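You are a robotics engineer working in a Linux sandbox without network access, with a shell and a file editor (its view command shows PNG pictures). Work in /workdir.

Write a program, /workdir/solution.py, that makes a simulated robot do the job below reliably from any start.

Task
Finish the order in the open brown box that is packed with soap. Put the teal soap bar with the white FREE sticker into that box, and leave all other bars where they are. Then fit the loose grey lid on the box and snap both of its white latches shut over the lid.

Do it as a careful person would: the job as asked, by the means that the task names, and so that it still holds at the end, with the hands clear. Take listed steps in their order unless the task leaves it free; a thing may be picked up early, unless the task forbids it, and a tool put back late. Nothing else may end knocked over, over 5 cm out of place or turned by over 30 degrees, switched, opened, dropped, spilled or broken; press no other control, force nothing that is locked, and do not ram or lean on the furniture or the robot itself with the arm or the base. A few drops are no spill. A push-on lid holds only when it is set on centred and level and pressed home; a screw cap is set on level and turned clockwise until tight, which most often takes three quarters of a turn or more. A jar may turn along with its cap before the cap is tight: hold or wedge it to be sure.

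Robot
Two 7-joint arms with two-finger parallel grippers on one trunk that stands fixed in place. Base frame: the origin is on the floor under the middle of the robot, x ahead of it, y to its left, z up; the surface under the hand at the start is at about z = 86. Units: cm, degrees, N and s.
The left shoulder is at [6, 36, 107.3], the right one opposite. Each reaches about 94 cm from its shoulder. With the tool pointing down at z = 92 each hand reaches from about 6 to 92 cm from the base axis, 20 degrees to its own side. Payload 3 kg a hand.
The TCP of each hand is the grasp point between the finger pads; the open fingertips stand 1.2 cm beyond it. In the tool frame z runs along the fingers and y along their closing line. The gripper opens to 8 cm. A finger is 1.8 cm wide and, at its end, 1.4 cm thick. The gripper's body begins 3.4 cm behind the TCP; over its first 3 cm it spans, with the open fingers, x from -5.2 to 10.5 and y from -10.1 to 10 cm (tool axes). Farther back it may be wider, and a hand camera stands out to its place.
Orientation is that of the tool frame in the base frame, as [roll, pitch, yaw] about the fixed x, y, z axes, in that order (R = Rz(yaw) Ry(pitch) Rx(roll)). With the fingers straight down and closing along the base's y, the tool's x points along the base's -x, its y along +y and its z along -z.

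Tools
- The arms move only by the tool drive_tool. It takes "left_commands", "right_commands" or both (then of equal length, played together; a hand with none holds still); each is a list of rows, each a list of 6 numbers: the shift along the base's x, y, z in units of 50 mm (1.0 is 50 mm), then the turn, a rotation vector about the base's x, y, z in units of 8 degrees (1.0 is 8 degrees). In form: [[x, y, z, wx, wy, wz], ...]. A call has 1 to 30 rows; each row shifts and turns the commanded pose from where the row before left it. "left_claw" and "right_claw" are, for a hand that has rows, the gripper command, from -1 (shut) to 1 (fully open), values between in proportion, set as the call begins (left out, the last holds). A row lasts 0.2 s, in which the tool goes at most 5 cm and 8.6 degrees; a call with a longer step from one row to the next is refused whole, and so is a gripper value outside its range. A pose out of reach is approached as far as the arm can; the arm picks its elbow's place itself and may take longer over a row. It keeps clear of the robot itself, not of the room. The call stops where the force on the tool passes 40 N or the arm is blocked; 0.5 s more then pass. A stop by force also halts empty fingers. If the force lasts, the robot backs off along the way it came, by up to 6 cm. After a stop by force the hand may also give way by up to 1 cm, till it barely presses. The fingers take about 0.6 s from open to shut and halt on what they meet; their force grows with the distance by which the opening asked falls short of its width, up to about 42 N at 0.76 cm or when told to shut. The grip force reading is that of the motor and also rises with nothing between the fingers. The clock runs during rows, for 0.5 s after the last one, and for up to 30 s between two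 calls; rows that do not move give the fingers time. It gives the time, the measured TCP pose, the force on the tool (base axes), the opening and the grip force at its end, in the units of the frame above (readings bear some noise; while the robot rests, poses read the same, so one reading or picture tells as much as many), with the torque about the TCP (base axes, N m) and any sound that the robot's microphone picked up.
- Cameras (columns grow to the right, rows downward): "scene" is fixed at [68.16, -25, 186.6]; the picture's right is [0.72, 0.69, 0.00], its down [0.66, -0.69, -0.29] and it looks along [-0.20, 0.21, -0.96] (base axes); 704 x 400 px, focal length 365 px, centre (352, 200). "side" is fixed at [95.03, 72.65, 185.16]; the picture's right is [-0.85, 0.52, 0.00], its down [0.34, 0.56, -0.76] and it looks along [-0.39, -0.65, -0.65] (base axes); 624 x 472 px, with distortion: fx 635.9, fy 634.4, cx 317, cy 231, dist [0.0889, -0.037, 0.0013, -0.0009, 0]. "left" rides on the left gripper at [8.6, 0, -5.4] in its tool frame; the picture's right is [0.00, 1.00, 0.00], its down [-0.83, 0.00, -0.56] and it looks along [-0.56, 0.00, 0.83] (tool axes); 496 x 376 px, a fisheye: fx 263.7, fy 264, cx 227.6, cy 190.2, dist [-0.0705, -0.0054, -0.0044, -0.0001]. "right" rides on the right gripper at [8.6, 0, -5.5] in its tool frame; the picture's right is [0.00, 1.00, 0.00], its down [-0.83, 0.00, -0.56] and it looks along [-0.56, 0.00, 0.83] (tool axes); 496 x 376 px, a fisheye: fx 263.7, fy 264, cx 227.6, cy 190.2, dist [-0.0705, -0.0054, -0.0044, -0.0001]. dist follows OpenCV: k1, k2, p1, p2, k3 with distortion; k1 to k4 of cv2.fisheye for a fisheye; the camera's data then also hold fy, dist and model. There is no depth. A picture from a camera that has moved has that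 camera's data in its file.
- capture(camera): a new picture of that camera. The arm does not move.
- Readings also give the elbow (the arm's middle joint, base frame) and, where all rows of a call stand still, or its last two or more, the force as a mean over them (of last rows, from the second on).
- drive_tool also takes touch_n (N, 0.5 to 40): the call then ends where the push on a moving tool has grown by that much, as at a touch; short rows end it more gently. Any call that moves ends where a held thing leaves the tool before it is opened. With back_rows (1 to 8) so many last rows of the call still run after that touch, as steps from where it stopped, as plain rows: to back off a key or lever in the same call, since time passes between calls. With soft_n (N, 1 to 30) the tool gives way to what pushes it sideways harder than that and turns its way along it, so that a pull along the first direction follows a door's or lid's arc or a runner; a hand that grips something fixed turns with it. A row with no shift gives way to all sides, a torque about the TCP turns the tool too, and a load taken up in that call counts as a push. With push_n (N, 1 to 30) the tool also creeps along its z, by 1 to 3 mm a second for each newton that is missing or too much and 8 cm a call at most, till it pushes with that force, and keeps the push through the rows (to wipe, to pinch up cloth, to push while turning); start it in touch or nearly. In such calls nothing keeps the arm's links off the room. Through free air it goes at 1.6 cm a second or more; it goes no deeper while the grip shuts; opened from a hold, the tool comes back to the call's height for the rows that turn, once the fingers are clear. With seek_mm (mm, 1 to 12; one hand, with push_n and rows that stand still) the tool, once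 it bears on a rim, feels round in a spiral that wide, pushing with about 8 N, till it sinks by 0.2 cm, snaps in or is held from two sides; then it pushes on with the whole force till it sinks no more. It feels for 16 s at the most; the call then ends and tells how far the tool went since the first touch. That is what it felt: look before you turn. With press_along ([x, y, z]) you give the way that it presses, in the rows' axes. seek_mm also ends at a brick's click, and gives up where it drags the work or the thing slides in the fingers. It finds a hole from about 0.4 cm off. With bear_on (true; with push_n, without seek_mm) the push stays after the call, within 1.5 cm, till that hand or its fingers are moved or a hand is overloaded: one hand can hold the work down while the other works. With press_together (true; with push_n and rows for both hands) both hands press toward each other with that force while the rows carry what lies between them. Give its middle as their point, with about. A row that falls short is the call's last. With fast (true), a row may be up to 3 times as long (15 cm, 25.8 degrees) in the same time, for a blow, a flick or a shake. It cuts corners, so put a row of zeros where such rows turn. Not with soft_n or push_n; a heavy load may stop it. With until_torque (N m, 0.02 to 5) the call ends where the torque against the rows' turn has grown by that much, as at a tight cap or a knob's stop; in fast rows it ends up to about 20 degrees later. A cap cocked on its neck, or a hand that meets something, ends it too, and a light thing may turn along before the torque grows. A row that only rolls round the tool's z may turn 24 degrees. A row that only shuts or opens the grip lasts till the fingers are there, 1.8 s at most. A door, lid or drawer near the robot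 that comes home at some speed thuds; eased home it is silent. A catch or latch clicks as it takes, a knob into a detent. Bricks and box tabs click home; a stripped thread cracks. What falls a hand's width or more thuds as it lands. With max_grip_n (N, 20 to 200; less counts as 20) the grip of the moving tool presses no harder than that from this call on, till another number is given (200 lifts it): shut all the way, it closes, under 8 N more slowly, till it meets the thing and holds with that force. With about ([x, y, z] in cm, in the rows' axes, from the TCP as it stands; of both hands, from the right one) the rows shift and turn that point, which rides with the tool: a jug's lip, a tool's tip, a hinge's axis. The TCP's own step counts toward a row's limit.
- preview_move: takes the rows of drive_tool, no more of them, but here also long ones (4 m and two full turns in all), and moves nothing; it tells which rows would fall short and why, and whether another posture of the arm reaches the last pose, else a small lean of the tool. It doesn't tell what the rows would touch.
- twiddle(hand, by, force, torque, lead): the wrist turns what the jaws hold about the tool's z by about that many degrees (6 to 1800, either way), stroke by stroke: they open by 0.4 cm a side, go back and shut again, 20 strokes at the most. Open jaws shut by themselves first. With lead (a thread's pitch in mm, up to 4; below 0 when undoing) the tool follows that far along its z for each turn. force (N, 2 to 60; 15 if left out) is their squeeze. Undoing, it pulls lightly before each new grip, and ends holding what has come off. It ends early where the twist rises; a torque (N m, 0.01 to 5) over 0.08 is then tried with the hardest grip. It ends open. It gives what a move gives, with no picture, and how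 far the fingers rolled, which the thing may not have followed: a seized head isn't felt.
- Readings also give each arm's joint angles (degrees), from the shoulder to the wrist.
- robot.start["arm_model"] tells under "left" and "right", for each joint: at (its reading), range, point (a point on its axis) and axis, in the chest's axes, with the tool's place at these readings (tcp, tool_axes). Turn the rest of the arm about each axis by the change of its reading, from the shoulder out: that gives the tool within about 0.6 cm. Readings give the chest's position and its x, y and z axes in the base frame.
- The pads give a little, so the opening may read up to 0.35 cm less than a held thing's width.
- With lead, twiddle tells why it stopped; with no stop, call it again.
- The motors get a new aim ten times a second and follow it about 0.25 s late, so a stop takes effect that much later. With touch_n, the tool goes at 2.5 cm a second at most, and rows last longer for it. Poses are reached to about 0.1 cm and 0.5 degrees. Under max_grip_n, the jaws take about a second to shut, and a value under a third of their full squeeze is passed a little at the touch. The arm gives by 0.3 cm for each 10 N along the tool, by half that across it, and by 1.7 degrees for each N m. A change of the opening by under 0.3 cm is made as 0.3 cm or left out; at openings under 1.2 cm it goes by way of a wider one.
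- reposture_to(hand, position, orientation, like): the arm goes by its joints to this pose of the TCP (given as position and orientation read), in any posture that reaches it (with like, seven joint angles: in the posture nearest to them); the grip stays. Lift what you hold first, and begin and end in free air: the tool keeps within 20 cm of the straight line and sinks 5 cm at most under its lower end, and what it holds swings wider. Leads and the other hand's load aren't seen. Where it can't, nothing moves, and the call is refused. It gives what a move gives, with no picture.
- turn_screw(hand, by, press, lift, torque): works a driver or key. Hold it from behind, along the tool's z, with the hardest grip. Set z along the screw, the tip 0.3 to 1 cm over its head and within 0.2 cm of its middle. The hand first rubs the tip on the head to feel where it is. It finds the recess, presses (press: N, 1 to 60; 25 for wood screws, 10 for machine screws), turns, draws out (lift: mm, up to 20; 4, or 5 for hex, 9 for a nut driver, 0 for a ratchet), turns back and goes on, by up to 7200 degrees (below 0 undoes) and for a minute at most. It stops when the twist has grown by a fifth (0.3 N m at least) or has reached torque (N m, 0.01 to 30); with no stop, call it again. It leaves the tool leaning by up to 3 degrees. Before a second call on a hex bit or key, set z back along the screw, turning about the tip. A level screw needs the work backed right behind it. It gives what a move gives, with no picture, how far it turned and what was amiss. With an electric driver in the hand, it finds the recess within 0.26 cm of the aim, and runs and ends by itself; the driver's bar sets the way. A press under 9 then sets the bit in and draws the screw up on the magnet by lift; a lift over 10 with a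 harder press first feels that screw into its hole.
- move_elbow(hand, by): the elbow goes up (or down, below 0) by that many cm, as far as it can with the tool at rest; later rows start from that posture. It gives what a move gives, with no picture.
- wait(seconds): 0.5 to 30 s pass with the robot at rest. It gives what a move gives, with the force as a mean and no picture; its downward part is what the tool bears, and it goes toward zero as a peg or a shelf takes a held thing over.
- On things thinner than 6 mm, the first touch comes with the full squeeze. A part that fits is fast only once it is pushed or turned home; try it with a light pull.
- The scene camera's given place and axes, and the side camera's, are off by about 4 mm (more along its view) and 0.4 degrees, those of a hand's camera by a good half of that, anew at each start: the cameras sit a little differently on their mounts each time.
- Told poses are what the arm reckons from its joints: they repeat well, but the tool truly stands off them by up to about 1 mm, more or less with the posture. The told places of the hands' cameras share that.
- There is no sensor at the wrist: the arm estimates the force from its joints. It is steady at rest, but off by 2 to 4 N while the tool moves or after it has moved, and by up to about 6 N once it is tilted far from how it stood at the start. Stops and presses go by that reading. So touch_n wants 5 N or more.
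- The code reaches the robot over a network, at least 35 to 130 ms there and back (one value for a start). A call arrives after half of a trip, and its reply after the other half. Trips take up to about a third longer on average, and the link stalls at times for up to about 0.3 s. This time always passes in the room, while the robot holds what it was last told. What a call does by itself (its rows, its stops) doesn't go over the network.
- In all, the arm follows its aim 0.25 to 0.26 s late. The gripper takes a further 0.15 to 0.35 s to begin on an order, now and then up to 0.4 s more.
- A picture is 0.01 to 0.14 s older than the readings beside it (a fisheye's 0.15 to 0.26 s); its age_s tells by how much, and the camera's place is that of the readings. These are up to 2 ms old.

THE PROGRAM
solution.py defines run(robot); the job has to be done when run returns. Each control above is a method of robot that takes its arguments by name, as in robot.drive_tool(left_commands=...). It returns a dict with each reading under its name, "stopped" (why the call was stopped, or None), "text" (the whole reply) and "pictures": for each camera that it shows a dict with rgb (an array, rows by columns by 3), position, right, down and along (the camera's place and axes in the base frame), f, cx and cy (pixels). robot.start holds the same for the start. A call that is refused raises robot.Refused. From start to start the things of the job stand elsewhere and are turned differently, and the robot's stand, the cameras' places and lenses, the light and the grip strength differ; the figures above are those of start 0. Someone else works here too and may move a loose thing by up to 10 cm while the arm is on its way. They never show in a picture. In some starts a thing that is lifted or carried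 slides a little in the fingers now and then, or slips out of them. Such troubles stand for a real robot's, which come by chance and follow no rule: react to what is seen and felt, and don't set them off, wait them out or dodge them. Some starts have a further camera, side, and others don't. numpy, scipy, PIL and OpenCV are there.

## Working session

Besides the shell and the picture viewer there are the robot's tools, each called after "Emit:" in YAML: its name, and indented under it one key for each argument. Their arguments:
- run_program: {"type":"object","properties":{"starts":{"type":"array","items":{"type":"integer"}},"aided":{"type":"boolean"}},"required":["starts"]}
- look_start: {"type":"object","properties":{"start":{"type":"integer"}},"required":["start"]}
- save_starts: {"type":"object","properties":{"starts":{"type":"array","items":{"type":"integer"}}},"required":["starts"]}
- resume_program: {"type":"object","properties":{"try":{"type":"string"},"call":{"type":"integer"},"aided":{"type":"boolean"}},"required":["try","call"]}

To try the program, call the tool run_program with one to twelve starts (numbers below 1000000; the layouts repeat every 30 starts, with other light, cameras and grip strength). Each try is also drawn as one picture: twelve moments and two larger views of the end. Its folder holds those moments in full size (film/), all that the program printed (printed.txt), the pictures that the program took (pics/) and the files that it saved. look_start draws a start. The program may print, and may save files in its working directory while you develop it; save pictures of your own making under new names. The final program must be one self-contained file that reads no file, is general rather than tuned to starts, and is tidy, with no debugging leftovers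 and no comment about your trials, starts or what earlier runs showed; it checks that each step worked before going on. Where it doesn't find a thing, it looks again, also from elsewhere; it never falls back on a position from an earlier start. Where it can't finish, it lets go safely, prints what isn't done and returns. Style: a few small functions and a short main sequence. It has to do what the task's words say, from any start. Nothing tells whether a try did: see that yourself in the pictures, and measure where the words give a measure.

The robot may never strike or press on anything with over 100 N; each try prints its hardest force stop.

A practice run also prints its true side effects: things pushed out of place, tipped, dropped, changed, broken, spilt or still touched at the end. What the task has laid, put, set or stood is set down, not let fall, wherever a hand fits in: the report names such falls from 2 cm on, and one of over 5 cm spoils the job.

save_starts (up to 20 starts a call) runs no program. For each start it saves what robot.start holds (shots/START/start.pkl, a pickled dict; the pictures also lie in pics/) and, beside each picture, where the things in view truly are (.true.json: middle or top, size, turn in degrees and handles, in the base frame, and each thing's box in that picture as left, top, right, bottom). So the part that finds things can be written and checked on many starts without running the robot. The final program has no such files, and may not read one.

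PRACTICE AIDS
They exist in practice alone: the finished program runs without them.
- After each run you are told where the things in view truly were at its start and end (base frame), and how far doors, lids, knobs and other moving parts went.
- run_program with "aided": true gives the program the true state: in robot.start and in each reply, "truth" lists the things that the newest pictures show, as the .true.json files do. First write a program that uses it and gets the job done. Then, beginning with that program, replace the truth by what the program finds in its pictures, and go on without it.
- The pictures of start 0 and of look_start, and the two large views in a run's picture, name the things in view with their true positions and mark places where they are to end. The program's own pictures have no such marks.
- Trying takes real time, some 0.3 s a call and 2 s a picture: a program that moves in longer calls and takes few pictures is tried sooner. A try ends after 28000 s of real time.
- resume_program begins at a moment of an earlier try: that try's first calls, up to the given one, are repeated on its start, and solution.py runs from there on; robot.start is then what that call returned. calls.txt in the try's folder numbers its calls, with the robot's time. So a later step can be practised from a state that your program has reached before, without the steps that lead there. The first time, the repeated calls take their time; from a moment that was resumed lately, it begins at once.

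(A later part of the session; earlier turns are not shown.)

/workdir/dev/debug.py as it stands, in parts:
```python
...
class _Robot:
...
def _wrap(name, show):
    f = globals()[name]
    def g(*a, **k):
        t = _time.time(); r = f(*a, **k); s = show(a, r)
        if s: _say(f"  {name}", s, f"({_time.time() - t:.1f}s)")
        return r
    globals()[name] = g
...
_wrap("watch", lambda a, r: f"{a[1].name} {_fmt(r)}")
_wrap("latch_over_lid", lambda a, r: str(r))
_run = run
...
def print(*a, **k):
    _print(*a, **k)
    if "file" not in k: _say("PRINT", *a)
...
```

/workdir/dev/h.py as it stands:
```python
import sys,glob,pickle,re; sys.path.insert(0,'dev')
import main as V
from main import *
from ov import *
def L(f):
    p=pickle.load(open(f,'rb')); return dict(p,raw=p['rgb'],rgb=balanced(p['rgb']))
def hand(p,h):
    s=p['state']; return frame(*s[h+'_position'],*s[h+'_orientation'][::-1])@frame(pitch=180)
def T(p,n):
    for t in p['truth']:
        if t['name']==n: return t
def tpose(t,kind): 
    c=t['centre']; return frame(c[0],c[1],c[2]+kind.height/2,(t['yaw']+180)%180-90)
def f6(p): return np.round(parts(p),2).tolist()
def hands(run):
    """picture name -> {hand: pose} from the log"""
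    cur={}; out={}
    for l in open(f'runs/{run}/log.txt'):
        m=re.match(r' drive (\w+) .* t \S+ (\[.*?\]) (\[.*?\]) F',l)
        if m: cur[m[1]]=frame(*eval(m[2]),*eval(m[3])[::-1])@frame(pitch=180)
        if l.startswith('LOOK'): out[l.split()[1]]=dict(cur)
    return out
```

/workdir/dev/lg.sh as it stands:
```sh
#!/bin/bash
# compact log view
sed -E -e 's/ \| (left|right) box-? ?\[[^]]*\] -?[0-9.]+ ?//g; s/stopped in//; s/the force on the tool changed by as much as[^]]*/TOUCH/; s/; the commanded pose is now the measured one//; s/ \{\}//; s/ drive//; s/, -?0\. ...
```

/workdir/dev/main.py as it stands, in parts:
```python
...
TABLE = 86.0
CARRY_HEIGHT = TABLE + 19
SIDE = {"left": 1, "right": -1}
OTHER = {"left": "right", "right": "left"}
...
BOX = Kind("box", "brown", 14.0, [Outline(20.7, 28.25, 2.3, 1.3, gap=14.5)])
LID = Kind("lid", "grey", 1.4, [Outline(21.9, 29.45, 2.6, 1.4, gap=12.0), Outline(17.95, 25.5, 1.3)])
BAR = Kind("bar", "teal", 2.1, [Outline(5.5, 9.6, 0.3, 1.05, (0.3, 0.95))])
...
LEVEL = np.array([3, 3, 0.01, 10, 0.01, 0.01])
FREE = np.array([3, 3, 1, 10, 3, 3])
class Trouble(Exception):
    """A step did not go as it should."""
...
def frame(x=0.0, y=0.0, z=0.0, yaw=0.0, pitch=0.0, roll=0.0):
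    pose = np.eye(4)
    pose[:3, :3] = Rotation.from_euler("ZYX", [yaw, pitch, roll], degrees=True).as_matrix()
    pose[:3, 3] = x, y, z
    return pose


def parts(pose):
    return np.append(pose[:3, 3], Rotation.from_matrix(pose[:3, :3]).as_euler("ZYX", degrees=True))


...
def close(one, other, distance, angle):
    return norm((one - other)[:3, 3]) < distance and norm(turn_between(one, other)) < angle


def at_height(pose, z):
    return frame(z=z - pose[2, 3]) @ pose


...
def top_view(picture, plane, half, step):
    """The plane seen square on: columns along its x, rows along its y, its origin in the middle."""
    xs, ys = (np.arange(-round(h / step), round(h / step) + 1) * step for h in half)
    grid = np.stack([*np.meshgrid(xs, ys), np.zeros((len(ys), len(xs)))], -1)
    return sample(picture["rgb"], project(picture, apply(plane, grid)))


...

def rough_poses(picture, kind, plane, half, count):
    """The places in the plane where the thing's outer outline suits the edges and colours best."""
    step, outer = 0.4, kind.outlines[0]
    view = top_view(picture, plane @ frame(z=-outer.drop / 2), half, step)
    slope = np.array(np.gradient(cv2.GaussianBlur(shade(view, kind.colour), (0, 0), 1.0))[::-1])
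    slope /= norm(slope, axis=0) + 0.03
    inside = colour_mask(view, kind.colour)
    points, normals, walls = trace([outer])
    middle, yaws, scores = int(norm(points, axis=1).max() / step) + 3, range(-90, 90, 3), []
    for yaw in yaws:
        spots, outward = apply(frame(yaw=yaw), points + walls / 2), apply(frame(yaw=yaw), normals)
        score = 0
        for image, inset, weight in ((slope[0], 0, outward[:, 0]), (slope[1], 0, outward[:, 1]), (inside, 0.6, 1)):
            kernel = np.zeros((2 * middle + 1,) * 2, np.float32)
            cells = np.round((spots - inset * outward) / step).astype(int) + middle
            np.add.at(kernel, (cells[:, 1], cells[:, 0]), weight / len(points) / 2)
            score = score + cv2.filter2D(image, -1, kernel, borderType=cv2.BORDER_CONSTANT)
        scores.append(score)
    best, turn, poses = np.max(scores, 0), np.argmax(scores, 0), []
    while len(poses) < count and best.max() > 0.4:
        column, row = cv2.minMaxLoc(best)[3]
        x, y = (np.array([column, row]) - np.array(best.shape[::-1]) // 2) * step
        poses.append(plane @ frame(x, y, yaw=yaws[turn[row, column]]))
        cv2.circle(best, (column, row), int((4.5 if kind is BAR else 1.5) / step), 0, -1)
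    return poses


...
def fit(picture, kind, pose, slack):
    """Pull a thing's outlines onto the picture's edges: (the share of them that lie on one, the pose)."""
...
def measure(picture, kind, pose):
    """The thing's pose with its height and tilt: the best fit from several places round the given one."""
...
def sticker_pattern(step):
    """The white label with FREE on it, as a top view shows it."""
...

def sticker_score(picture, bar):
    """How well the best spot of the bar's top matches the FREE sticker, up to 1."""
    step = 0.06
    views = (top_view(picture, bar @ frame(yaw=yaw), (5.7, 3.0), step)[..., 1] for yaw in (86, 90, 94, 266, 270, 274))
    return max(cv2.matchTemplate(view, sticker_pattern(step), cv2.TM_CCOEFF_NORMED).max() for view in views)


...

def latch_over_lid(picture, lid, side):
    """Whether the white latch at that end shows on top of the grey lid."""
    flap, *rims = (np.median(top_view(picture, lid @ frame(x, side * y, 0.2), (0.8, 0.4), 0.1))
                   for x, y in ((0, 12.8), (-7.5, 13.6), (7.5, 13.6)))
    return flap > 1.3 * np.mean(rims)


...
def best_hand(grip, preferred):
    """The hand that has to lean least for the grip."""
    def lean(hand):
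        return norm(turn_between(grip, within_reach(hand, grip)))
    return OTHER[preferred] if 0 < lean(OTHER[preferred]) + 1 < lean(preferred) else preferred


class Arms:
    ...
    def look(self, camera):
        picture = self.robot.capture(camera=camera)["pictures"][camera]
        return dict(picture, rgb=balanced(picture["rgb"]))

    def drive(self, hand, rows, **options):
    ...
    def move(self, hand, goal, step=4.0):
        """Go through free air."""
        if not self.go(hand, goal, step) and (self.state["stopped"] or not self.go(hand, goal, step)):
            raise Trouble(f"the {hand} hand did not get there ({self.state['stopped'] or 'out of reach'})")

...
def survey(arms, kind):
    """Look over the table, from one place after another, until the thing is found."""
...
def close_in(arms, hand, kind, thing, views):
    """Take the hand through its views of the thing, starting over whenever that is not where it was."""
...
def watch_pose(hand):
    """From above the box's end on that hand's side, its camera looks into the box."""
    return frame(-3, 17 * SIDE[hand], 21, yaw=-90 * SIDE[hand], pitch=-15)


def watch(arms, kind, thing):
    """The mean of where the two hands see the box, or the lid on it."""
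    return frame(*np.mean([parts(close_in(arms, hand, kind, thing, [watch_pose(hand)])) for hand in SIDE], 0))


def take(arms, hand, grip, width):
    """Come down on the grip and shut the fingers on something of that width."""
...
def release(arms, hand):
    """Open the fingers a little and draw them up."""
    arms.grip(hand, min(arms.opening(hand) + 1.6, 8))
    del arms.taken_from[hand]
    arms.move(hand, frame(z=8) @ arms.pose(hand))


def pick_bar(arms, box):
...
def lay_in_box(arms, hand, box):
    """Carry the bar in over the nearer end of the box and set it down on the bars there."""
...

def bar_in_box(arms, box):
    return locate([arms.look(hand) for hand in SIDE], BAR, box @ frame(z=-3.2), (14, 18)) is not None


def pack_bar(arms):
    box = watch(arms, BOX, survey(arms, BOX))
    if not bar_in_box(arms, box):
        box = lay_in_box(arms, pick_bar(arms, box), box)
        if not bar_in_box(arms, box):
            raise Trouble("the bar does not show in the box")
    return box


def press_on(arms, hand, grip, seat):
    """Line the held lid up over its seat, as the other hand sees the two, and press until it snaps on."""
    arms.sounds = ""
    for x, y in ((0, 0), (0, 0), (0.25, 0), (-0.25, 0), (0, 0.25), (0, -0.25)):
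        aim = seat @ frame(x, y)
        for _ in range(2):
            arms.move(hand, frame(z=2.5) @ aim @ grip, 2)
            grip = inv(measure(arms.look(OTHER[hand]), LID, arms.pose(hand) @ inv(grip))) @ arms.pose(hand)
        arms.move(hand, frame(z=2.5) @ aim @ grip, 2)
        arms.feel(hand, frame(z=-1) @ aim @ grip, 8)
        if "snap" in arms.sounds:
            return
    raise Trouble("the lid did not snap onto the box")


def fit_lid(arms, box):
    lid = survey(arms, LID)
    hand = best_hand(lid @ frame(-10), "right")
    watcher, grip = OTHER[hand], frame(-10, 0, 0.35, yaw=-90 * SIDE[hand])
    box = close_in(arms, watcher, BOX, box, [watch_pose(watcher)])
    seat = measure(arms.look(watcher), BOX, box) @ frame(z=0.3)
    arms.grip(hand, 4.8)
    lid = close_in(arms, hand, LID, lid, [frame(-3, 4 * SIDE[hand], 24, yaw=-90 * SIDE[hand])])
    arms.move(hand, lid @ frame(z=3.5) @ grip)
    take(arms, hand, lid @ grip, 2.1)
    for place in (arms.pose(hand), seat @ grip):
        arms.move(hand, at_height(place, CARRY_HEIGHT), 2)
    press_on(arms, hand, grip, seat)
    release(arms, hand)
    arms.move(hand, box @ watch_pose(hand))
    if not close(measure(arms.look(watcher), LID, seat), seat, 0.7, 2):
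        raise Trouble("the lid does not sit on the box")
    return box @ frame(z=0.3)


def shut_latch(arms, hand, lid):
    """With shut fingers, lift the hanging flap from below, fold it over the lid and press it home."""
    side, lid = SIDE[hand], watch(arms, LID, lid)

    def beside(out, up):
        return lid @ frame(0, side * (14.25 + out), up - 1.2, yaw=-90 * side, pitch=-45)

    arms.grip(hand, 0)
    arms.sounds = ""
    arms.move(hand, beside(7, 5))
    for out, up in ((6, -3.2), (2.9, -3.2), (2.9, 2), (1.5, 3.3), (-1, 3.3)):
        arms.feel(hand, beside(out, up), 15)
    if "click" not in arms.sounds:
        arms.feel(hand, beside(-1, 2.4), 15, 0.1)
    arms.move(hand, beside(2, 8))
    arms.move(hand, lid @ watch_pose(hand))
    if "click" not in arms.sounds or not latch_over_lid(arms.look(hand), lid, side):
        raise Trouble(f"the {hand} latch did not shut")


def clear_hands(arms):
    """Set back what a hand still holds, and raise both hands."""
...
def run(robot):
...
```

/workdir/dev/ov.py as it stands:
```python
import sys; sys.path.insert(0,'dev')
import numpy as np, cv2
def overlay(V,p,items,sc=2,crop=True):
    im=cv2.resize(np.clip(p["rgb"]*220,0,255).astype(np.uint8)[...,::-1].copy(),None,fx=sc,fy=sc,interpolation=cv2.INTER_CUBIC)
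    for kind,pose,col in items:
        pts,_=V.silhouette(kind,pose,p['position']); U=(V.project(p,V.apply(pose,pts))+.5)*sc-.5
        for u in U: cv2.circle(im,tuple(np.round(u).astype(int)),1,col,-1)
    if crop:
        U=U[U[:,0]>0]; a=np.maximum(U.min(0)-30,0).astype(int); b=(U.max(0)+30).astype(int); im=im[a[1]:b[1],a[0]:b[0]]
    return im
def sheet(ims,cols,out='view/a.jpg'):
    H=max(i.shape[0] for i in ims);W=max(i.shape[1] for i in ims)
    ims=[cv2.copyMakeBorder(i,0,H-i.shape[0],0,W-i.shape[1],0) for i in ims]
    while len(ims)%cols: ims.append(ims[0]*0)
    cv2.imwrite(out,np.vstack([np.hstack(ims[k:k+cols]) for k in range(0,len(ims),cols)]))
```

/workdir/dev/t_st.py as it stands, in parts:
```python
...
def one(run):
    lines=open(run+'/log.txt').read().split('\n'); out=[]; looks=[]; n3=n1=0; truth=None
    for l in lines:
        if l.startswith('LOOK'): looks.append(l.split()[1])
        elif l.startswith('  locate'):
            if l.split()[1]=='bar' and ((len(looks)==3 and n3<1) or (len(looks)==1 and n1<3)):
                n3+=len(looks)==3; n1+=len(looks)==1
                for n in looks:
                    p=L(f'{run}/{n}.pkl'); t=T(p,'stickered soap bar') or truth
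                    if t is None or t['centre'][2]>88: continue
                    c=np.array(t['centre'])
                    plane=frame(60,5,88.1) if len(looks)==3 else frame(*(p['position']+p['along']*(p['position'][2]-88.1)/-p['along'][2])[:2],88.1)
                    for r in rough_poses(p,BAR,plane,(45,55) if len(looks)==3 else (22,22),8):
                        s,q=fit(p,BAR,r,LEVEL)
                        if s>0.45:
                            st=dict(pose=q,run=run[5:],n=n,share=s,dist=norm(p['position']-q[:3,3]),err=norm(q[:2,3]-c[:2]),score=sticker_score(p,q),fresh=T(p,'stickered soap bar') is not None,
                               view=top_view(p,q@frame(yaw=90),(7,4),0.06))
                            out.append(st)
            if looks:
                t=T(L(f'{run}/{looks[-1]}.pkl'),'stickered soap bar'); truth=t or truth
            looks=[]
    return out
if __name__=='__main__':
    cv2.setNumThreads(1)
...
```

```bash
cd /workdir && python3 - <<'EOF'
s=open('dev/main.py').read()
old=s[s.index('def sticker_score('):s.index('def latch_over_lid')]
new='''def sticker_margin(picture, bar):
    """Above 0 if the bar's top bears the FREE sticker. Blur flatters other print, so a far view needs more."""
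    step = 0.06
    views = (top_view(picture, bar @ frame(yaw=yaw), (5.7, 3.0), step)[..., 1] for yaw in (86, 90, 94, 266, 270, 274))
    match = max(cv2.matchTemplate(view, sticker_pattern(step), cv2.TM_CCOEFF_NORMED).max() for view in views)
    return match - min(0.63 + 0.003 * norm(picture["position"] - bar[:3, 3]), 0.8)


def locate(pictures, kind, plane, half):
    """The pose of the thing in the plane, as the pictures show it best, or None. A bar needs the sticker."""
    found = []
    for picture in pictures:
        for rough in rough_poses(picture, kind, plane, half):
            share, pose = fit(picture, kind, rough, LEVEL if kind is BAR else FREE)
            x, y, z, yaw, pitch, roll = parts(inv(plane) @ pose)
            if share > 0.5 and abs(z) < 2 and np.hypot(pitch, roll) < 5:
                margin = sticker_margin(picture, pose) if kind is BAR else 1
                if margin > 0:
                    found.append((margin + share / 10, plane @ frame(x, y, yaw=yaw)))
    return max(found, key=lambda item: item[0], default=(0, None))[1]


def bar_in_box(picture, box):
    return any(sticker_margin(picture, bar) > 0 for bar in rough_poses(picture, BAR, box @ frame(z=-3.2), (10, 14)))


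'''
s=s.replace(old,new)
s=s.replace('def rough_poses(picture, kind, plane, half, count):','def rough_poses(picture, kind, plane, half):')
s=s.replace('''    best, turn, poses = np.max(scores, 0), np.argmax(scores, 0), []
''','''    best, turn, poses = np.max(scores, 0), np.argmax(scores, 0), []
    count, apart = (8, 4.5) if kind is BAR else (4, 1.5)
''').replace("int((4.5 if kind is BAR else 1.5) / step)","int(apart / step)")
old=s[s.index('def bar_in_box(arms'):s.index('def press_on')]
new='''def pack_bar(arms):
    box = watch(arms, BOX, survey(arms, BOX))
    if not any(bar_in_box(arms.look(hand), box) for hand in SIDE):
        box = lay_in_box(arms, pick_bar(arms, box), box)
        if not any(bar_in_box(arms.look(hand), box) for hand in SIDE):
            raise Trouble("the bar does not show in the box")
    return box


'''
s=s.replace(old,new)
open('dev/main.py','w').write(s)
d=open('dev/debug.py').read()
d=d.replace('''_wrap("latch_over_lid"''','''_margins = []
_wrap("sticker_margin", lambda a, r: _margins.append(r))
_wrap("bar_in_box", lambda a, r: f"{r} {_margins[-1] if r else max(_margins[-8:], default=0):.2f}")
_wrap("latch_over_lid"''')
open('dev/debug.py','w').write(d)
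EOF
cat > dev/t_in.py <<'EOF'
import sys; sys.path.insert(0,'dev')
from h import *
from multiprocessing import Pool
def one(run):
    lines=open(run+'/log.txt').read().split('\n'); out=[]; looks=[]; neg=0
    for l in lines:
        if l.startswith('LOOK'): looks.append(l.split()[1])
        elif l.startswith('  locate'):
            if l.split()[1]=='box' and 'None' not in l: box=frame(*eval(l[l.index('['):l.index(']')+1]))
            if l.split()[1]=='bar' and len(looks)==2:
                ps=[L(f'{run}/{n}.pkl') for n in looks]
                t=T(ps[0],'stickered soap bar') or T(ps[1],'stickered soap bar'); inside=t is not None and t['centre'][2]>90
                if inside or neg<1:
                    neg+=not inside
                    out.append((run[5:],inside,[round(float(max([sticker_margin(p,b) for b in rough_poses(p,BAR,box@frame(z=-3.2),(10,14))],default=-1)),2) for p in ps]))
            looks=[]
    return out
if __name__=='__main__':
    cv2.setNumThreads(1)
    R=sum(Pool().map(one,sorted(glob.glob('runs/01[12]_*'))),[])
    for k in (False,True): print(k,[r[2] for r in R if r[1]==k])
EOF
time OMP_NUM_THREADS=1 OPENBLAS_NUM_THREADS=1 python3 dev/t_in.py
```

```text
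False [[-0.08, -0.13], [-0.11, -0.1], [-0.08, -0.12], [-0.1, -0.08], [-0.15, -0.13], [-0.09, -0.13], [-0.13, -0.1], [-0.11, -0.11], [-0.07, -0.13], [-0.11, -0.1], [-0.1, -0.12], [-0.12, -0.14], [-0.11, -0.1], [-0.08, -0.13], [-0.11, -0.12], [-0.13, -0.13], [-0.09, -0.12], [-0.11, -0.1]]
True [[0.22, 0.09], [0.21, 0.07], [0.22, 0.11], [0.22, 0.07], [0.21, 0.07], [0.21, 0.03], [0.22, 0.04], [0.22, 0.06], [0.23, 0.05], [0.21, 0.11], [0.24, 0.1], [0.22, 0.07], [0.19, 0.11], [0.19, 0.03], [0.01, 0.25], [0.22, 0.07], [0.19, 0.04], [0.05, 0.04]]
real	0m9.473s
user	0m17.227s
sys	0m0.203s
```

```bash
cd /workdir && for r in 011_start60 012_start76; do grep -B2 "left the tool" runs/$r/log.txt | grep -v PRINT| bash dev/lg.sh | sed -E 's/el \[[^]]*\]//'; done; grep LOOK runs/011_start60/log.txt | bash dev/lg.sh | awk '{print $3,$4,$5,$6}' | uniq | head -5
```

```text
 left n=1 {'left_claw': -1.0} t 56.2 [48.32,16.75,88.03] [-179.8,0.1,30.7] F [1.2,0.4,0.2] op 6.07  
 left n=4 t 57.6 [48.3,16.76,96.07] [-179.8,0.1,30.7] F [0.9,0.4,0.4] op 5.18  
 left n=9 t 58.1 [48.4,16.79,96.02] [-179.8,0.1,31.2] F [0.0,0.6,-0.7] op 3.02  [' row 1 (left hand): the held thing left the tool']
 left n=11 {'touch_n': 8} t 46.3 [38.75,26.81,87.96] [-179.6,0.1,127.8] F [0.9,0.6,-3.2] op 8.0  
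 left n=1 {'left_claw': -1.0} t 48.1 [38.74,26.82,87.96] [-179.7,-0.3,127.7] F [1.2,-0.1,-3.9] op 6.05  
 left n=4 t 49.7 [38.7,26.85,95.95] [-179.8,-0.2,127.8] F [-1.5,-0.2,-1.8] op 3.84  [' row 4 (left hand): the held thing left the tool']
bar [47.8,16.0,87.0] 30.0 0
   
bar [47.5,16.4,87.0] 32.0 0
   
bar [66.0,-9.1,103.5] 92.0 8
```

```bash
cd /workdir && python3 - <<'EOF'
s=open('dev/main.py').read()
old=s[s.index('def fit_lid('):s.index('def shut_latch')]
new='''def fit_lid(arms, box):
    hand, grip = pick_lid(arms, box)
    watcher = OTHER[hand]
    box = close_in(arms, watcher, BOX, box, [watch_pose(watcher)])
    seat = measure(arms.look(watcher), BOX, box) @ frame(z=0.3)
    arms.move(hand, at_height(seat @ grip, CARRY_HEIGHT), 2.5)
    press_on(arms, hand, grip, seat)
    release(arms, hand)
    arms.move(hand, box @ watch_pose(hand))
    if not close(measure(arms.look(watcher), LID, seat), seat, 0.7, 2):
        raise Trouble("the lid does not sit on the box")
    return box @ frame(z=0.3)


'''
s=s.replace(old,new)
s=s.replace('''def press_on(''','''def pick_lid(arms, box):
    """Take the lid by its near rim and hold it up beside the box: (the hand, its pose in the lid's frame)."""
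    lid = survey(arms, LID)
    hand = best_hand(lid @ frame(-10), "right")
    grip = frame(-10, 0, 0.35, yaw=-90 * SIDE[hand])
    arms.move(OTHER[hand], box @ watch_pose(OTHER[hand]))
    arms.grip(hand, 4.8)
    lid = close_in(arms, hand, LID, lid, [frame(-3, 4 * SIDE[hand], 24, yaw=-90 * SIDE[hand])])
    arms.move(hand, lid @ frame(z=3.5) @ grip)
    take(arms, hand, lid @ grip, 2.1)
    for place in (arms.pose(hand), box @ frame(-25) @ grip):
        arms.move(hand, at_height(place, CARRY_HEIGHT), 2)
    return hand, grip


def press_on(''')
open('dev/main.py','w').write(s)
EOF
cat > dev/droptest.py <<'EOF'

# ---- development test: open the fingers at a chosen place of the carry
def run(robot):
    arms = Arms(_Robot(robot))
    box = watch(arms, BOX, survey(arms, BOX))
    k = int(round(robot.start["left_position"][0] * 100 + robot.start["left_position"][1] * 100)) % 4
    hand, grip = pick_lid(arms, box)
    x = (-19, -16, -13, -8)[k]
    arms.move(hand, at_height(box @ frame(x) @ grip, CARRY_HEIGHT), 2.5)
    print("drop at", x)
    arms.grip(hand, 6); arms.drive(hand, [[0] * 6] * 5); arms.taken_from.clear()
    clear_hands(arms)
    for hand in SIDE: arms.move(hand, frame(48, 5 + 19 * SIDE[hand], TABLE + 37, pitch=15))
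    for c in ("left", "right", "scene"): arms.look(c)
EOF
cat dev/main.py dev/debug.py dev/droptest.py > solution.py; python3 - <<'EOF'
import pickle
for s in range(12):
    d=pickle.load(open(f'/workdir/shots/{s}/start.pkl','rb')); print(s,int(round(d["left_position"][0]*100+d["left_position"][1]*100))%4,end='; ')
EOF
```

```text
0 0; 1 2; 2 1; 3 0; 4 2; 5 2; 6 3; 7 0; 8 2; 9 2; 10 3; 11 1; 
```

Emit:
run_program:
  starts: [0,2,1,6]
  aided: true

```text
start 0: the program ran to its end; ended at 64 s after 32 calls; force stops 0; side effects: none; picture: runs/013_start0/film.png
truly, at the start (base frame, cm): stickered soap bar middle [47.8, 16.0, 87.0], turned 30.0 degrees; storage box middle [68.7, -13.3, 93.0], turned -88.0 degrees; left box-one latch middle [68.1, 1.6, 98.2], turned to 170.0 degrees (shut 0.0, open 170.0); right box-one latch middle [69.2, -28.1, 98.2], turned to 170.0 degrees (shut 0.0, open 170.0); soap bar middle [66.6, -18.9, 93.6], turned -87.0 degrees; soap bar middle [66.0, -19.1, 91.5], turned -88.0 degrees; soap bar middle [73.8, -18.7, 93.7], turned -86.0 degrees; soap bar middle [65.6, -19.2, 89.4], turned -88.0 degrees; soap bar middle [73.5, -18.9, 91.6], turned -87.0 degrees; soap bar middle [66.2, -7.4, 93.6], turned -88.0 degrees; soap bar middle [65.2, -19.2, 87.3], turned -88.0 degrees; soap bar middle [73.1, -19.0, 89.5], turned -87.0 degrees; soap bar middle [73.4, -7.0, 93.7], turned -89.0 degrees; soap bar middle [65.5, -7.5, 91.5], turned -88.0 degrees; soap bar middle [78.1, 35.4, 88.4], turned -150.0 degrees; soap bar middle [72.6, -18.9, 87.4], turned -86.0 degrees
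truly, at the end (base frame, cm): stickered soap bar middle [47.8, 16.0, 87.0], turned 30.0 degrees; storage box middle [68.7, -13.3, 93.0], turned -88.0 degrees; left box-one latch middle [68.1, 1.6, 98.2], turned to 170.0 degrees (shut 0.0, open 170.0); right box-one latch middle [69.2, -28.1, 98.2], turned to 170.0 degrees (shut 0.0, open 170.0); soap bar middle [66.6, -19.0, 93.6], turned -87.0 degrees; soap bar middle [66.2, -7.4, 93.6], turned -88.0 degrees; soap bar middle [66.0, -19.1, 91.5], turned -88.0 degrees; soap bar middle [65.5, -7.5, 91.5], turned -88.0 degrees; box lid middle [48.1, -20.0, 86.7], turned -84.0 degrees; soap bar middle [65.6, -19.2, 89.4], turned -88.0 degrees; soap bar middle [65.1, -7.6, 89.4], turned -88.0 degrees; soap bar middle [73.8, -18.7, 93.7], turned -87.0 degrees; soap bar middle [73.4, -7.0, 93.7], turned -89.0 degrees; soap bar middle [65.2, -19.2, 87.3], turned -88.0 degrees; soap bar middle [64.8, -7.6, 87.3], turned -88.0 degrees; soap bar middle [73.4, -18.9, 91.6], turned -87.0 degrees
truly, parts that move: left box-one latch turns from 0 (shut) to 170 (open) degrees: 170 at the start, 170 to 170 on the way, 170 at the end; right box-one latch turns from 0 (shut) to 170 (open) degrees: 170 at the start, 170 to 170 on the way, 170 at the end
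drop at -19

start 2: the program ran to its end; ended at 63 s after 32 calls; force stops 0; side effects: none; picture: runs/013_start2/film.png
truly, at the start (base frame, cm): stickered soap bar middle [58.3, 36.7, 87.0], turned -146.0 degrees; storage box middle [68.7, -8.3, 93.0], turned -88.0 degrees; left box-one latch middle [68.1, 6.6, 98.2], turned to 170.0 degrees (shut 0.0, open 170.0); right box-one latch middle [69.2, -23.1, 98.2], turned to 170.0 degrees (shut 0.0, open 170.0); soap bar middle [66.6, -13.9, 93.6], turned -87.0 degrees; soap bar middle [66.0, -14.1, 91.5], turned -88.0 degrees; soap bar middle [65.6, -14.2, 89.4], turned -88.0 degrees; soap bar middle [73.9, -13.7, 93.7], turned -86.0 degrees; soap bar middle [66.2, -2.4, 93.6], turned -88.0 degrees; soap bar middle [65.2, -14.2, 87.3], turned -88.0 degrees; soap bar middle [73.5, -13.9, 91.6], turned -87.0 degrees; soap bar middle [65.5, -2.5, 91.5], turned -88.0 degrees; box lid middle [44.0, -5.0, 86.7], turned -90.0 degrees; soap bar middle [73.1, -14.0, 89.5], turned -87.0 degrees; soap bar middle [65.1, -2.6, 89.4], turned -88.0 degrees; soap bar middle [73.4, -2.0, 93.7], turned -89.0 degrees
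truly, at the end (base frame, cm): stickered soap bar middle [58.3, 36.7, 87.0], turned -146.0 degrees; storage box middle [68.7, -8.3, 93.0], turned -88.0 degrees; left box-one latch middle [68.1, 6.6, 98.2], turned to 170.0 degrees (shut 0.0, open 170.0); right box-one latch middle [69.2, -23.1, 98.2], turned to 170.0 degrees (shut 0.0, open 170.0); box lid middle [49.4, -9.1, 93.6], turned -88.0 degrees; soap bar middle [66.6, -13.9, 93.6], turned -87.0 degrees; soap bar middle [66.0, -14.1, 91.5], turned -88.0 degrees; soap bar middle [66.2, -2.4, 93.6], turned -88.0 degrees; soap bar middle [65.5, -2.5, 91.5], turned -88.0 degrees; soap bar middle [65.6, -14.2, 89.4], turned -88.0 degrees; soap bar middle [73.8, -13.7, 93.7], turned -87.0 degrees; soap bar middle [65.1, -2.6, 89.4], turned -88.0 degrees; soap bar middle [65.2, -14.2, 87.3], turned -88.0 degrees; soap bar middle [73.4, -13.9, 91.6], turned -87.0 degrees; soap bar middle [73.4, -2.0, 93.7], turned -89.0 degrees; soap bar middle [64.8, -2.6, 87.3], turned -88.0 degrees
truly, parts that move: left box-one latch turns from 0 (shut) to 170 (open) degrees: 170 at the start, 170 to 170 on the way, 170 at the end; right box-one latch turns from 0 (shut) to 170 (open) degrees: 170 at the start, 170 to 170 on the way, 170 at the end
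drop at -16

start 1: the program ran to its end; ended at 63 s after 32 calls; force stops 0; side effects: none; picture: runs/013_start1/film.png
truly, at the start (base frame, cm): stickered soap bar middle [43.6, 35.7, 87.0], turned -41.0 degrees; storage box middle [73.7, -3.3, 93.0], turned -88.0 degrees; left box-one latch middle [73.1, 11.6, 98.2], turned to 170.0 degrees (shut 0.0, open 170.0); right box-one latch middle [74.2, -18.1, 98.2], turned to 170.0 degrees (shut 0.0, open 170.0); soap bar middle [71.2, 2.6, 93.6], turned -88.0 degrees; soap bar middle [71.6, -9.0, 93.6], turned -87.0 degrees; soap bar middle [70.5, 2.5, 91.5], turned -88.0 degrees; box lid middle [49.0, 0.0, 86.7], turned -90.0 degrees; soap bar middle [71.0, -9.1, 91.5], turned -88.0 degrees; soap bar middle [70.1, 2.4, 89.4], turned -88.0 degrees
truly, at the end (base frame, cm): stickered soap bar middle [43.6, 35.7, 87.0], turned -41.0 degrees; storage box middle [73.7, -3.3, 93.0], turned -88.0 degrees; left box-one latch middle [73.1, 11.6, 98.2], turned to 170.0 degrees (shut 0.0, open 170.0); right box-one latch middle [74.2, -18.1, 98.2], turned to 170.0 degrees (shut 0.0, open 170.0); box lid middle [54.3, -4.1, 93.6], turned -88.0 degrees; soap bar middle [71.6, -9.0, 93.6], turned -87.0 degrees; soap bar middle [71.0, -9.1, 91.5], turned -88.0 degrees; soap bar middle [70.6, -9.2, 89.4], turned -88.0 degrees; soap bar middle [71.2, 2.6, 93.6], turned -88.0 degrees; soap bar middle [70.5, 2.5, 91.5], turned -88.0 degrees; soap bar middle [70.2, -9.2, 87.3], turned -88.0 degrees; soap bar middle [78.8, -8.7, 93.7], turned -87.0 degrees; soap bar middle [70.1, 2.4, 89.4], turned -88.0 degrees; soap bar middle [78.4, -8.9, 91.6], turned -87.0 degrees; soap bar middle [69.8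, 2.4, 87.3], turned -88.0 degrees
truly, parts that move: left box-one latch turns from 0 (shut) to 170 (open) degrees: 170 at the start, 170 to 170 on the way, 170 at the end; right box-one latch turns from 0 (shut) to 170 (open) degrees: 170 at the start, 170 to 170 on the way, 170 at the end
drop at -13

start 6: the program ran to its end; ended at 67 s after 34 calls; force stops 0; side effects: none; picture: runs/013_start6/film.png
truly, at the start (base frame, cm): stickered soap bar middle [44.4, 23.7, 87.0], turned -150.0 degrees; storage box middle [63.7, -13.3, 93.0], turned -88.0 degrees; left box-one latch middle [63.1, 1.6, 98.2], turned to 170.0 degrees (shut 0.0, open 170.0); right box-one latch middle [64.2, -28.1, 98.2], turned to 170.0 degrees (shut 0.0, open 170.0); soap bar middle [61.2, -7.4, 93.6], turned -88.0 degrees; soap bar middle [61.6, -18.9, 93.6], turned -87.0 degrees; soap bar middle [68.4, -7.0, 93.7], turned -89.0 degrees; soap bar middle [60.5, -7.5, 91.5], turned -88.0 degrees; soap bar middle [61.0, -19.1, 91.5], turned -88.0 degrees; soap bar middle [68.0, -7.2, 91.6], turned -89.0 degrees; soap bar middle [60.1, -7.6, 89.4], turned -88.0 degrees; soap bar middle [60.6, -19.2, 89.4], turned -88.0 degrees; soap bar middle [67.6, -7.2, 89.5], turned -90.0 degrees; soap bar middle [68.8, -18.7, 93.7], turned -86.0 degrees; soap bar middle [59.8, -7.6, 87.3], turned -88.0 degrees; soap bar middle [60.2, -19.2, 87.3], turned -88.0 degrees
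truly, at the end (base frame, cm): 
truly, parts that move: left box-one latch turns from 0 (shut) to 170 (open) degrees: 170 at the start, 170 to 170 on the way, 170 at the end; right box-one latch turns from 0 (shut) to 170 (open) degrees: 170 at the start, 170 to 170 on the way, 170 at the end
drop at -8
```

```bash
cd /workdir && for s in 0 2 1 6; do grep LOOK runs/013_start$s/log.txt | tail -1 | bash dev/lg.sh; tail -12 runs/013_start$s/log.txt | grep -E "heard|PRINT" | bash dev/lg.sh| cut -c1-160; done; python3 - <<'EOF'
import sys; sys.path.insert(0,'dev')
from h import *
ims=[]
for s in (2,6):
    fs=sorted(glob.glob(f'runs/013_start{s}/*.pkl'))[-3:-1]
    ims+=[L(f)['raw'][...,::-1] for f in fs]
sheet(ims,2)
EOF
```

```text
LOOK 12_scene bar [47.8,16.0,87.0] 30.0 0 | box [68.7,-13.3,93.0] -88.0 0 | lid [48.1,-20.0,86.7] -84.0 0
PRINT drop at -19
LOOK 12_scene bar [58.3,36.7,87.0] -146.0 0 | box [68.7,-8.3,93.0] -88.0 0 | lid [49.4,-9.1,93.6] -88.0 40
PRINT drop at -16
LOOK 12_scene bar [43.6,35.7,87.0] -41.0 0 | box [73.7,-3.3,93.0] -88.0 0 | lid [54.3,-4.1,93.6] -88.0 40
PRINT drop at -13
LOOK 13_scene 
PRINT drop at -8
```

View /workdir/view/a.jpg

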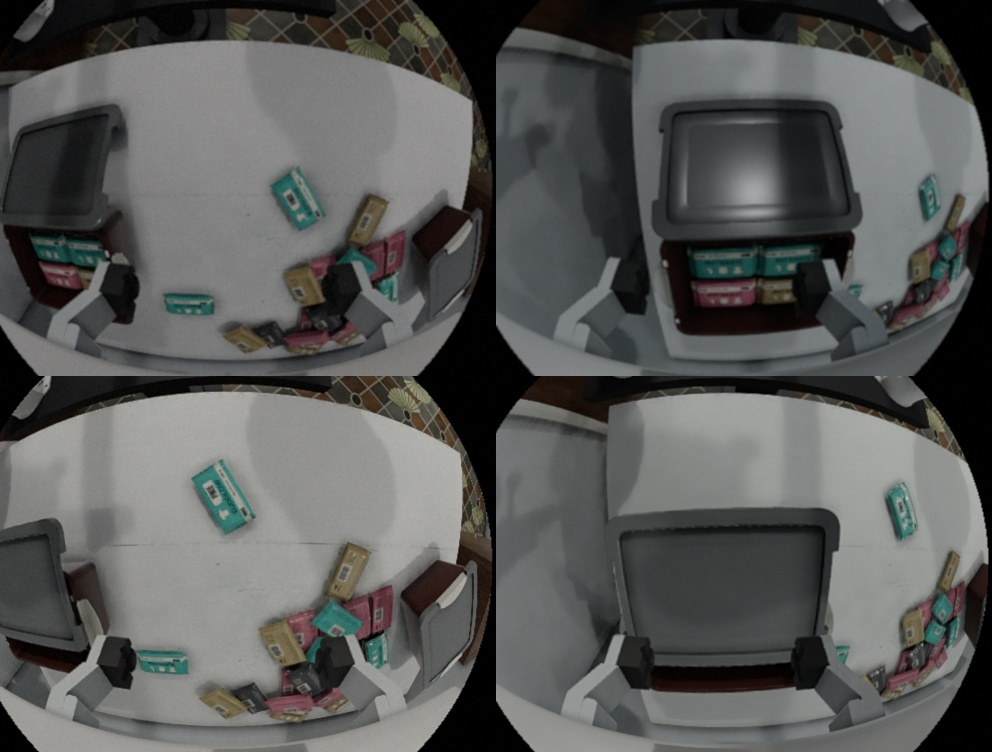

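```bash
cd /workdir && grep LOOK runs/013_start6/log.txt | tail -3 | bash dev/lg.sh; python3 - <<'EOF'
import sys; sys.path.insert(0,'dev')
from h import *
for run,idx in (('013_start0',-3),('013_start2',-3),('013_start1',-3),('013_start6',-3),('013_start6',0),('013_start1',0),('012_start51',0)):
    fs=sorted(glob.glob(f'runs/{run}/*.pkl')); ps=[L(f) for f in (fs[-3:] if idx else fs[:3])]
    box=tpose(T(L(fs[0]),'storage box'),BOX)
    for name,plane,half in (('table',frame(60,5,87.4),(45,55)),('top',box@frame(z=1.4),(26,26)),('lean',box@frame(-19.8,0,-5.9,pitch=-40),(20,26))):
        res=[]
        for p in ps:
            c=[fit(p,LID,r,FREE) for r in rough_poses(p,LID,plane,half)]
            c=[(s,parts(inv(plane)@q)) for s,q in c]
            if c: s,q=max(c,key=lambda c:c[0]); res.append(f"{s:.2f} {np.round(q,1).tolist()}".replace(', ',','))
            else: res.append('-')
        print(run[9:],idx,name,*res,sep=' | ')
EOF
cat > dev/droptest2.py <<'EOF'

# ---- development test: open the fingers at a chosen place of the carry
def run(robot):
    arms = Arms(_Robot(robot))
    box = survey(arms, BOX)
    k = int(round(robot.start["left_position"][0] * 100 + robot.start["left_position"][1] * 100)) % 4
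    hand = pick_bar(arms, box)
    y = (20, 17, 14, 11)[k]
    for y_ in (28, y): arms.move(hand, at_height(box @ frame(-2.5, y_, yaw=-90), CARRY_HEIGHT), 2.5)
    print("drop at", y)
    arms.grip(hand, 8); arms.drive(hand, [[0] * 6] * 5); arms.taken_from.clear()
    clear_hands(arms)
    arms.move(hand, box @ frame(0, 5) @ watch_pose(hand)); arms.look("left")
EOF
cat dev/main.py dev/debug.py dev/droptest2.py > solution.py
```

```text
LOOK 11_left bar [44.4,23.7,87.0] -150.0 0 | box [63.7,-13.3,93.0] -88.0 0 | lid [55.6,-13.7,100.5] -88.0 1
LOOK 12_right bar [44.4,23.7,87.0] -150.0 0 | box [63.7,-13.3,93.0] -88.0 0 | lid [55.6,-13.7,100.5] -88.0 1
LOOK 13_scene 
0 | -3 | table | 0.47 [-8.5,-19.9,1.0,-84.4,1.9,-0.5] | 0.86 [-11.9,-24.8,-0.2,6.1,-0.6,-0.5] | 0.27 [-11.1,-27.1,-1.1,-89.0,2.2,-2.0]
0 | -3 | top | 0.38 [-1.3,2.9,0.6,-1.3,-0.9,-0.4] | 0.52 [-0.3,-0.6,-1.0,-0.1,-4.7,-0.1] | 0.55 [-0.9,-0.6,-1.6,0.5,3.9,-0.4]
0 | -3 | lean | 0.37 [-1.9,-0.2,-0.9,-64.5,-5.9,-3.8] | 0.42 [-5.7,-6.1,-0.1,3.0,-2.3,2.2] | 0.37 [-2.6,-7.3,1.1,-85.4,1.9,-2.7]
2 | -3 | table | 0.41 [-8.5,-18.1,-2.0,2.5,-6.5,-1.2] | 0.42 [-8.8,-12.5,-0.6,1.5,-5.7,-1.0] | 0.38 [-5.3,-12.1,-0.7,-86.5,-3.3,-1.7]
2 | -3 | top | 0.43 [1.6,-0.5,-1.3,0.1,0.7,0.2] | 0.51 [0.2,-0.7,0.4,-0.1,4.6,0.3] | 0.53 [-0.1,0.9,-2.5,0.7,0.8,1.9]
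2 | -3 | lean | 0.77 [0.4,0.1,-0.1,0.1,0.8,0.6] | 0.76 [-2.8,-1.4,-3.7,-0.3,2.4,0.3] | 0.74 [0.6,0.2,0.4,0.8,-0.0,-0.6]
1 | -3 | table | 0.39 [-2.0,-12.3,-0.8,2.5,2.9,-0.3] | 0.37 [-1.9,-9.4,0.5,2.9,2.9,0.8] | 0.41 [14.7,-6.2,2.2,-0.7,-0.5,1.4]
1 | -3 | top | 0.33 [-2.4,0.3,0.1,-3.2,2.8,3.5] | 0.49 [-2.4,-0.6,0.3,0.9,-3.5,0.6] | 0.51 [0.4,-0.0,0.5,0.3,15.0,0.6]
1 | -3 | lean | 0.65 [-2.9,-4.3,-3.3,0.6,0.3,-0.2] | 0.80 [0.0,-0.3,0.2,0.6,0.9,0.1] | 0.55 [5.0,4.6,0.8,-89.7,-1.5,-2.5]
6 | -3 | table | 0.35 [1.6,-24.9,1.1,-87.7,0.3,2.2] | 0.29 [-3.1,-13.7,1.5,2.0,3.1,0.6] | 0.34 [4.5,-17.2,0.3,2.6,7.1,2.4]
6 | -3 | top | 0.52 [-8.1,-0.4,-0.1,-0.2,-1.0,-0.5] | 0.75 [-8.1,-0.2,-0.3,-0.2,-1.1,-0.2] | 0.42 [-0.8,0.6,-0.9,0.3,8.4,0.6]
6 | -3 | lean | - | 0.14 [-5.7,-10.5,0.6,1.4,-0.7,-1.2] | 0.32 [-0.8,-12.1,-0.3,-83.9,2.3,3.4]
6 | 0 | table | 0.61 [-19.1,-15.6,-0.3,0.0,0.1,-1.2] | 0.86 [-21.2,-15.0,0.2,0.3,0.1,-0.5] | 0.53 [4.1,-15.4,1.0,2.4,2.2,1.4]
6 | 0 | top | 0.41 [0.2,2.2,0.2,-1.1,1.7,-2.5] | 0.55 [-1.2,0.1,0.2,0.5,-1.5,0.5] | 0.53 [-1.3,2.3,-0.4,-0.7,-1.3,-9.2]
6 | 0 | lean | 0.27 [-3.3,8.0,-0.5,-67.9,-6.8,-5.7] | 0.30 [-6.7,1.2,0.5,-82.4,0.5,-0.3] | 0.35 [-5.2,1.0,0.7,87.9,-3.1,1.3]
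1 | 0 | table | 1.00 [-12.0,-5.0,0.1,0.1,0.5,-0.4] | 1.00 [-11.1,-5.1,0.1,-0.2,0.0,-0.4] | 0.97 [-10.9,-4.2,1.8,-0.0,-2.8,-0.7]
1 | 0 | top | 0.43 [-0.4,-0.4,-1.2,1.5,-0.6,0.5] | 0.49 [0.2,-0.9,-1.0,-0.2,-0.9,-0.3] | 0.51 [0.4,-0.1,-0.1,-0.2,12.9,-0.4]
1 | 0 | lean | 0.42 [-9.6,5.0,-1.9,-2.0,4.1,-0.4] | 0.55 [-9.7,3.9,-4.6,-1.6,12.4,-1.2] | 0.53 [-4.8,8.2,2.1,83.5,-3.0,-3.6]
51 | 0 | table | 0.97 [-16.4,-14.9,0.1,-0.2,0.1,-0.1] | 1.00 [-16.4,-15.1,-0.4,-0.3,-0.3,0.2] | 0.80 [-15.2,-14.8,0.9,0.5,-0.2,-0.7]
51 | 0 | top | 0.40 [0.2,-0.5,-1.4,0.4,-0.4,-0.1] | 0.49 [-1.6,-0.2,-0.4,-0.8,-2.2,-0.4] | 0.38 [1.1,3.6,-1.9,-0.1,11.4,-1.7]
51 | 0 | lean | 0.26 [-2.0,8.2,-0.0,-87.8,-4.4,-10.1] | 0.41 [-9.9,4.2,-0.7,-3.4,-1.8,0.4] | 0.43 [-5.9,8.3,1.3,-89.1,-4.3,-1.9]
```

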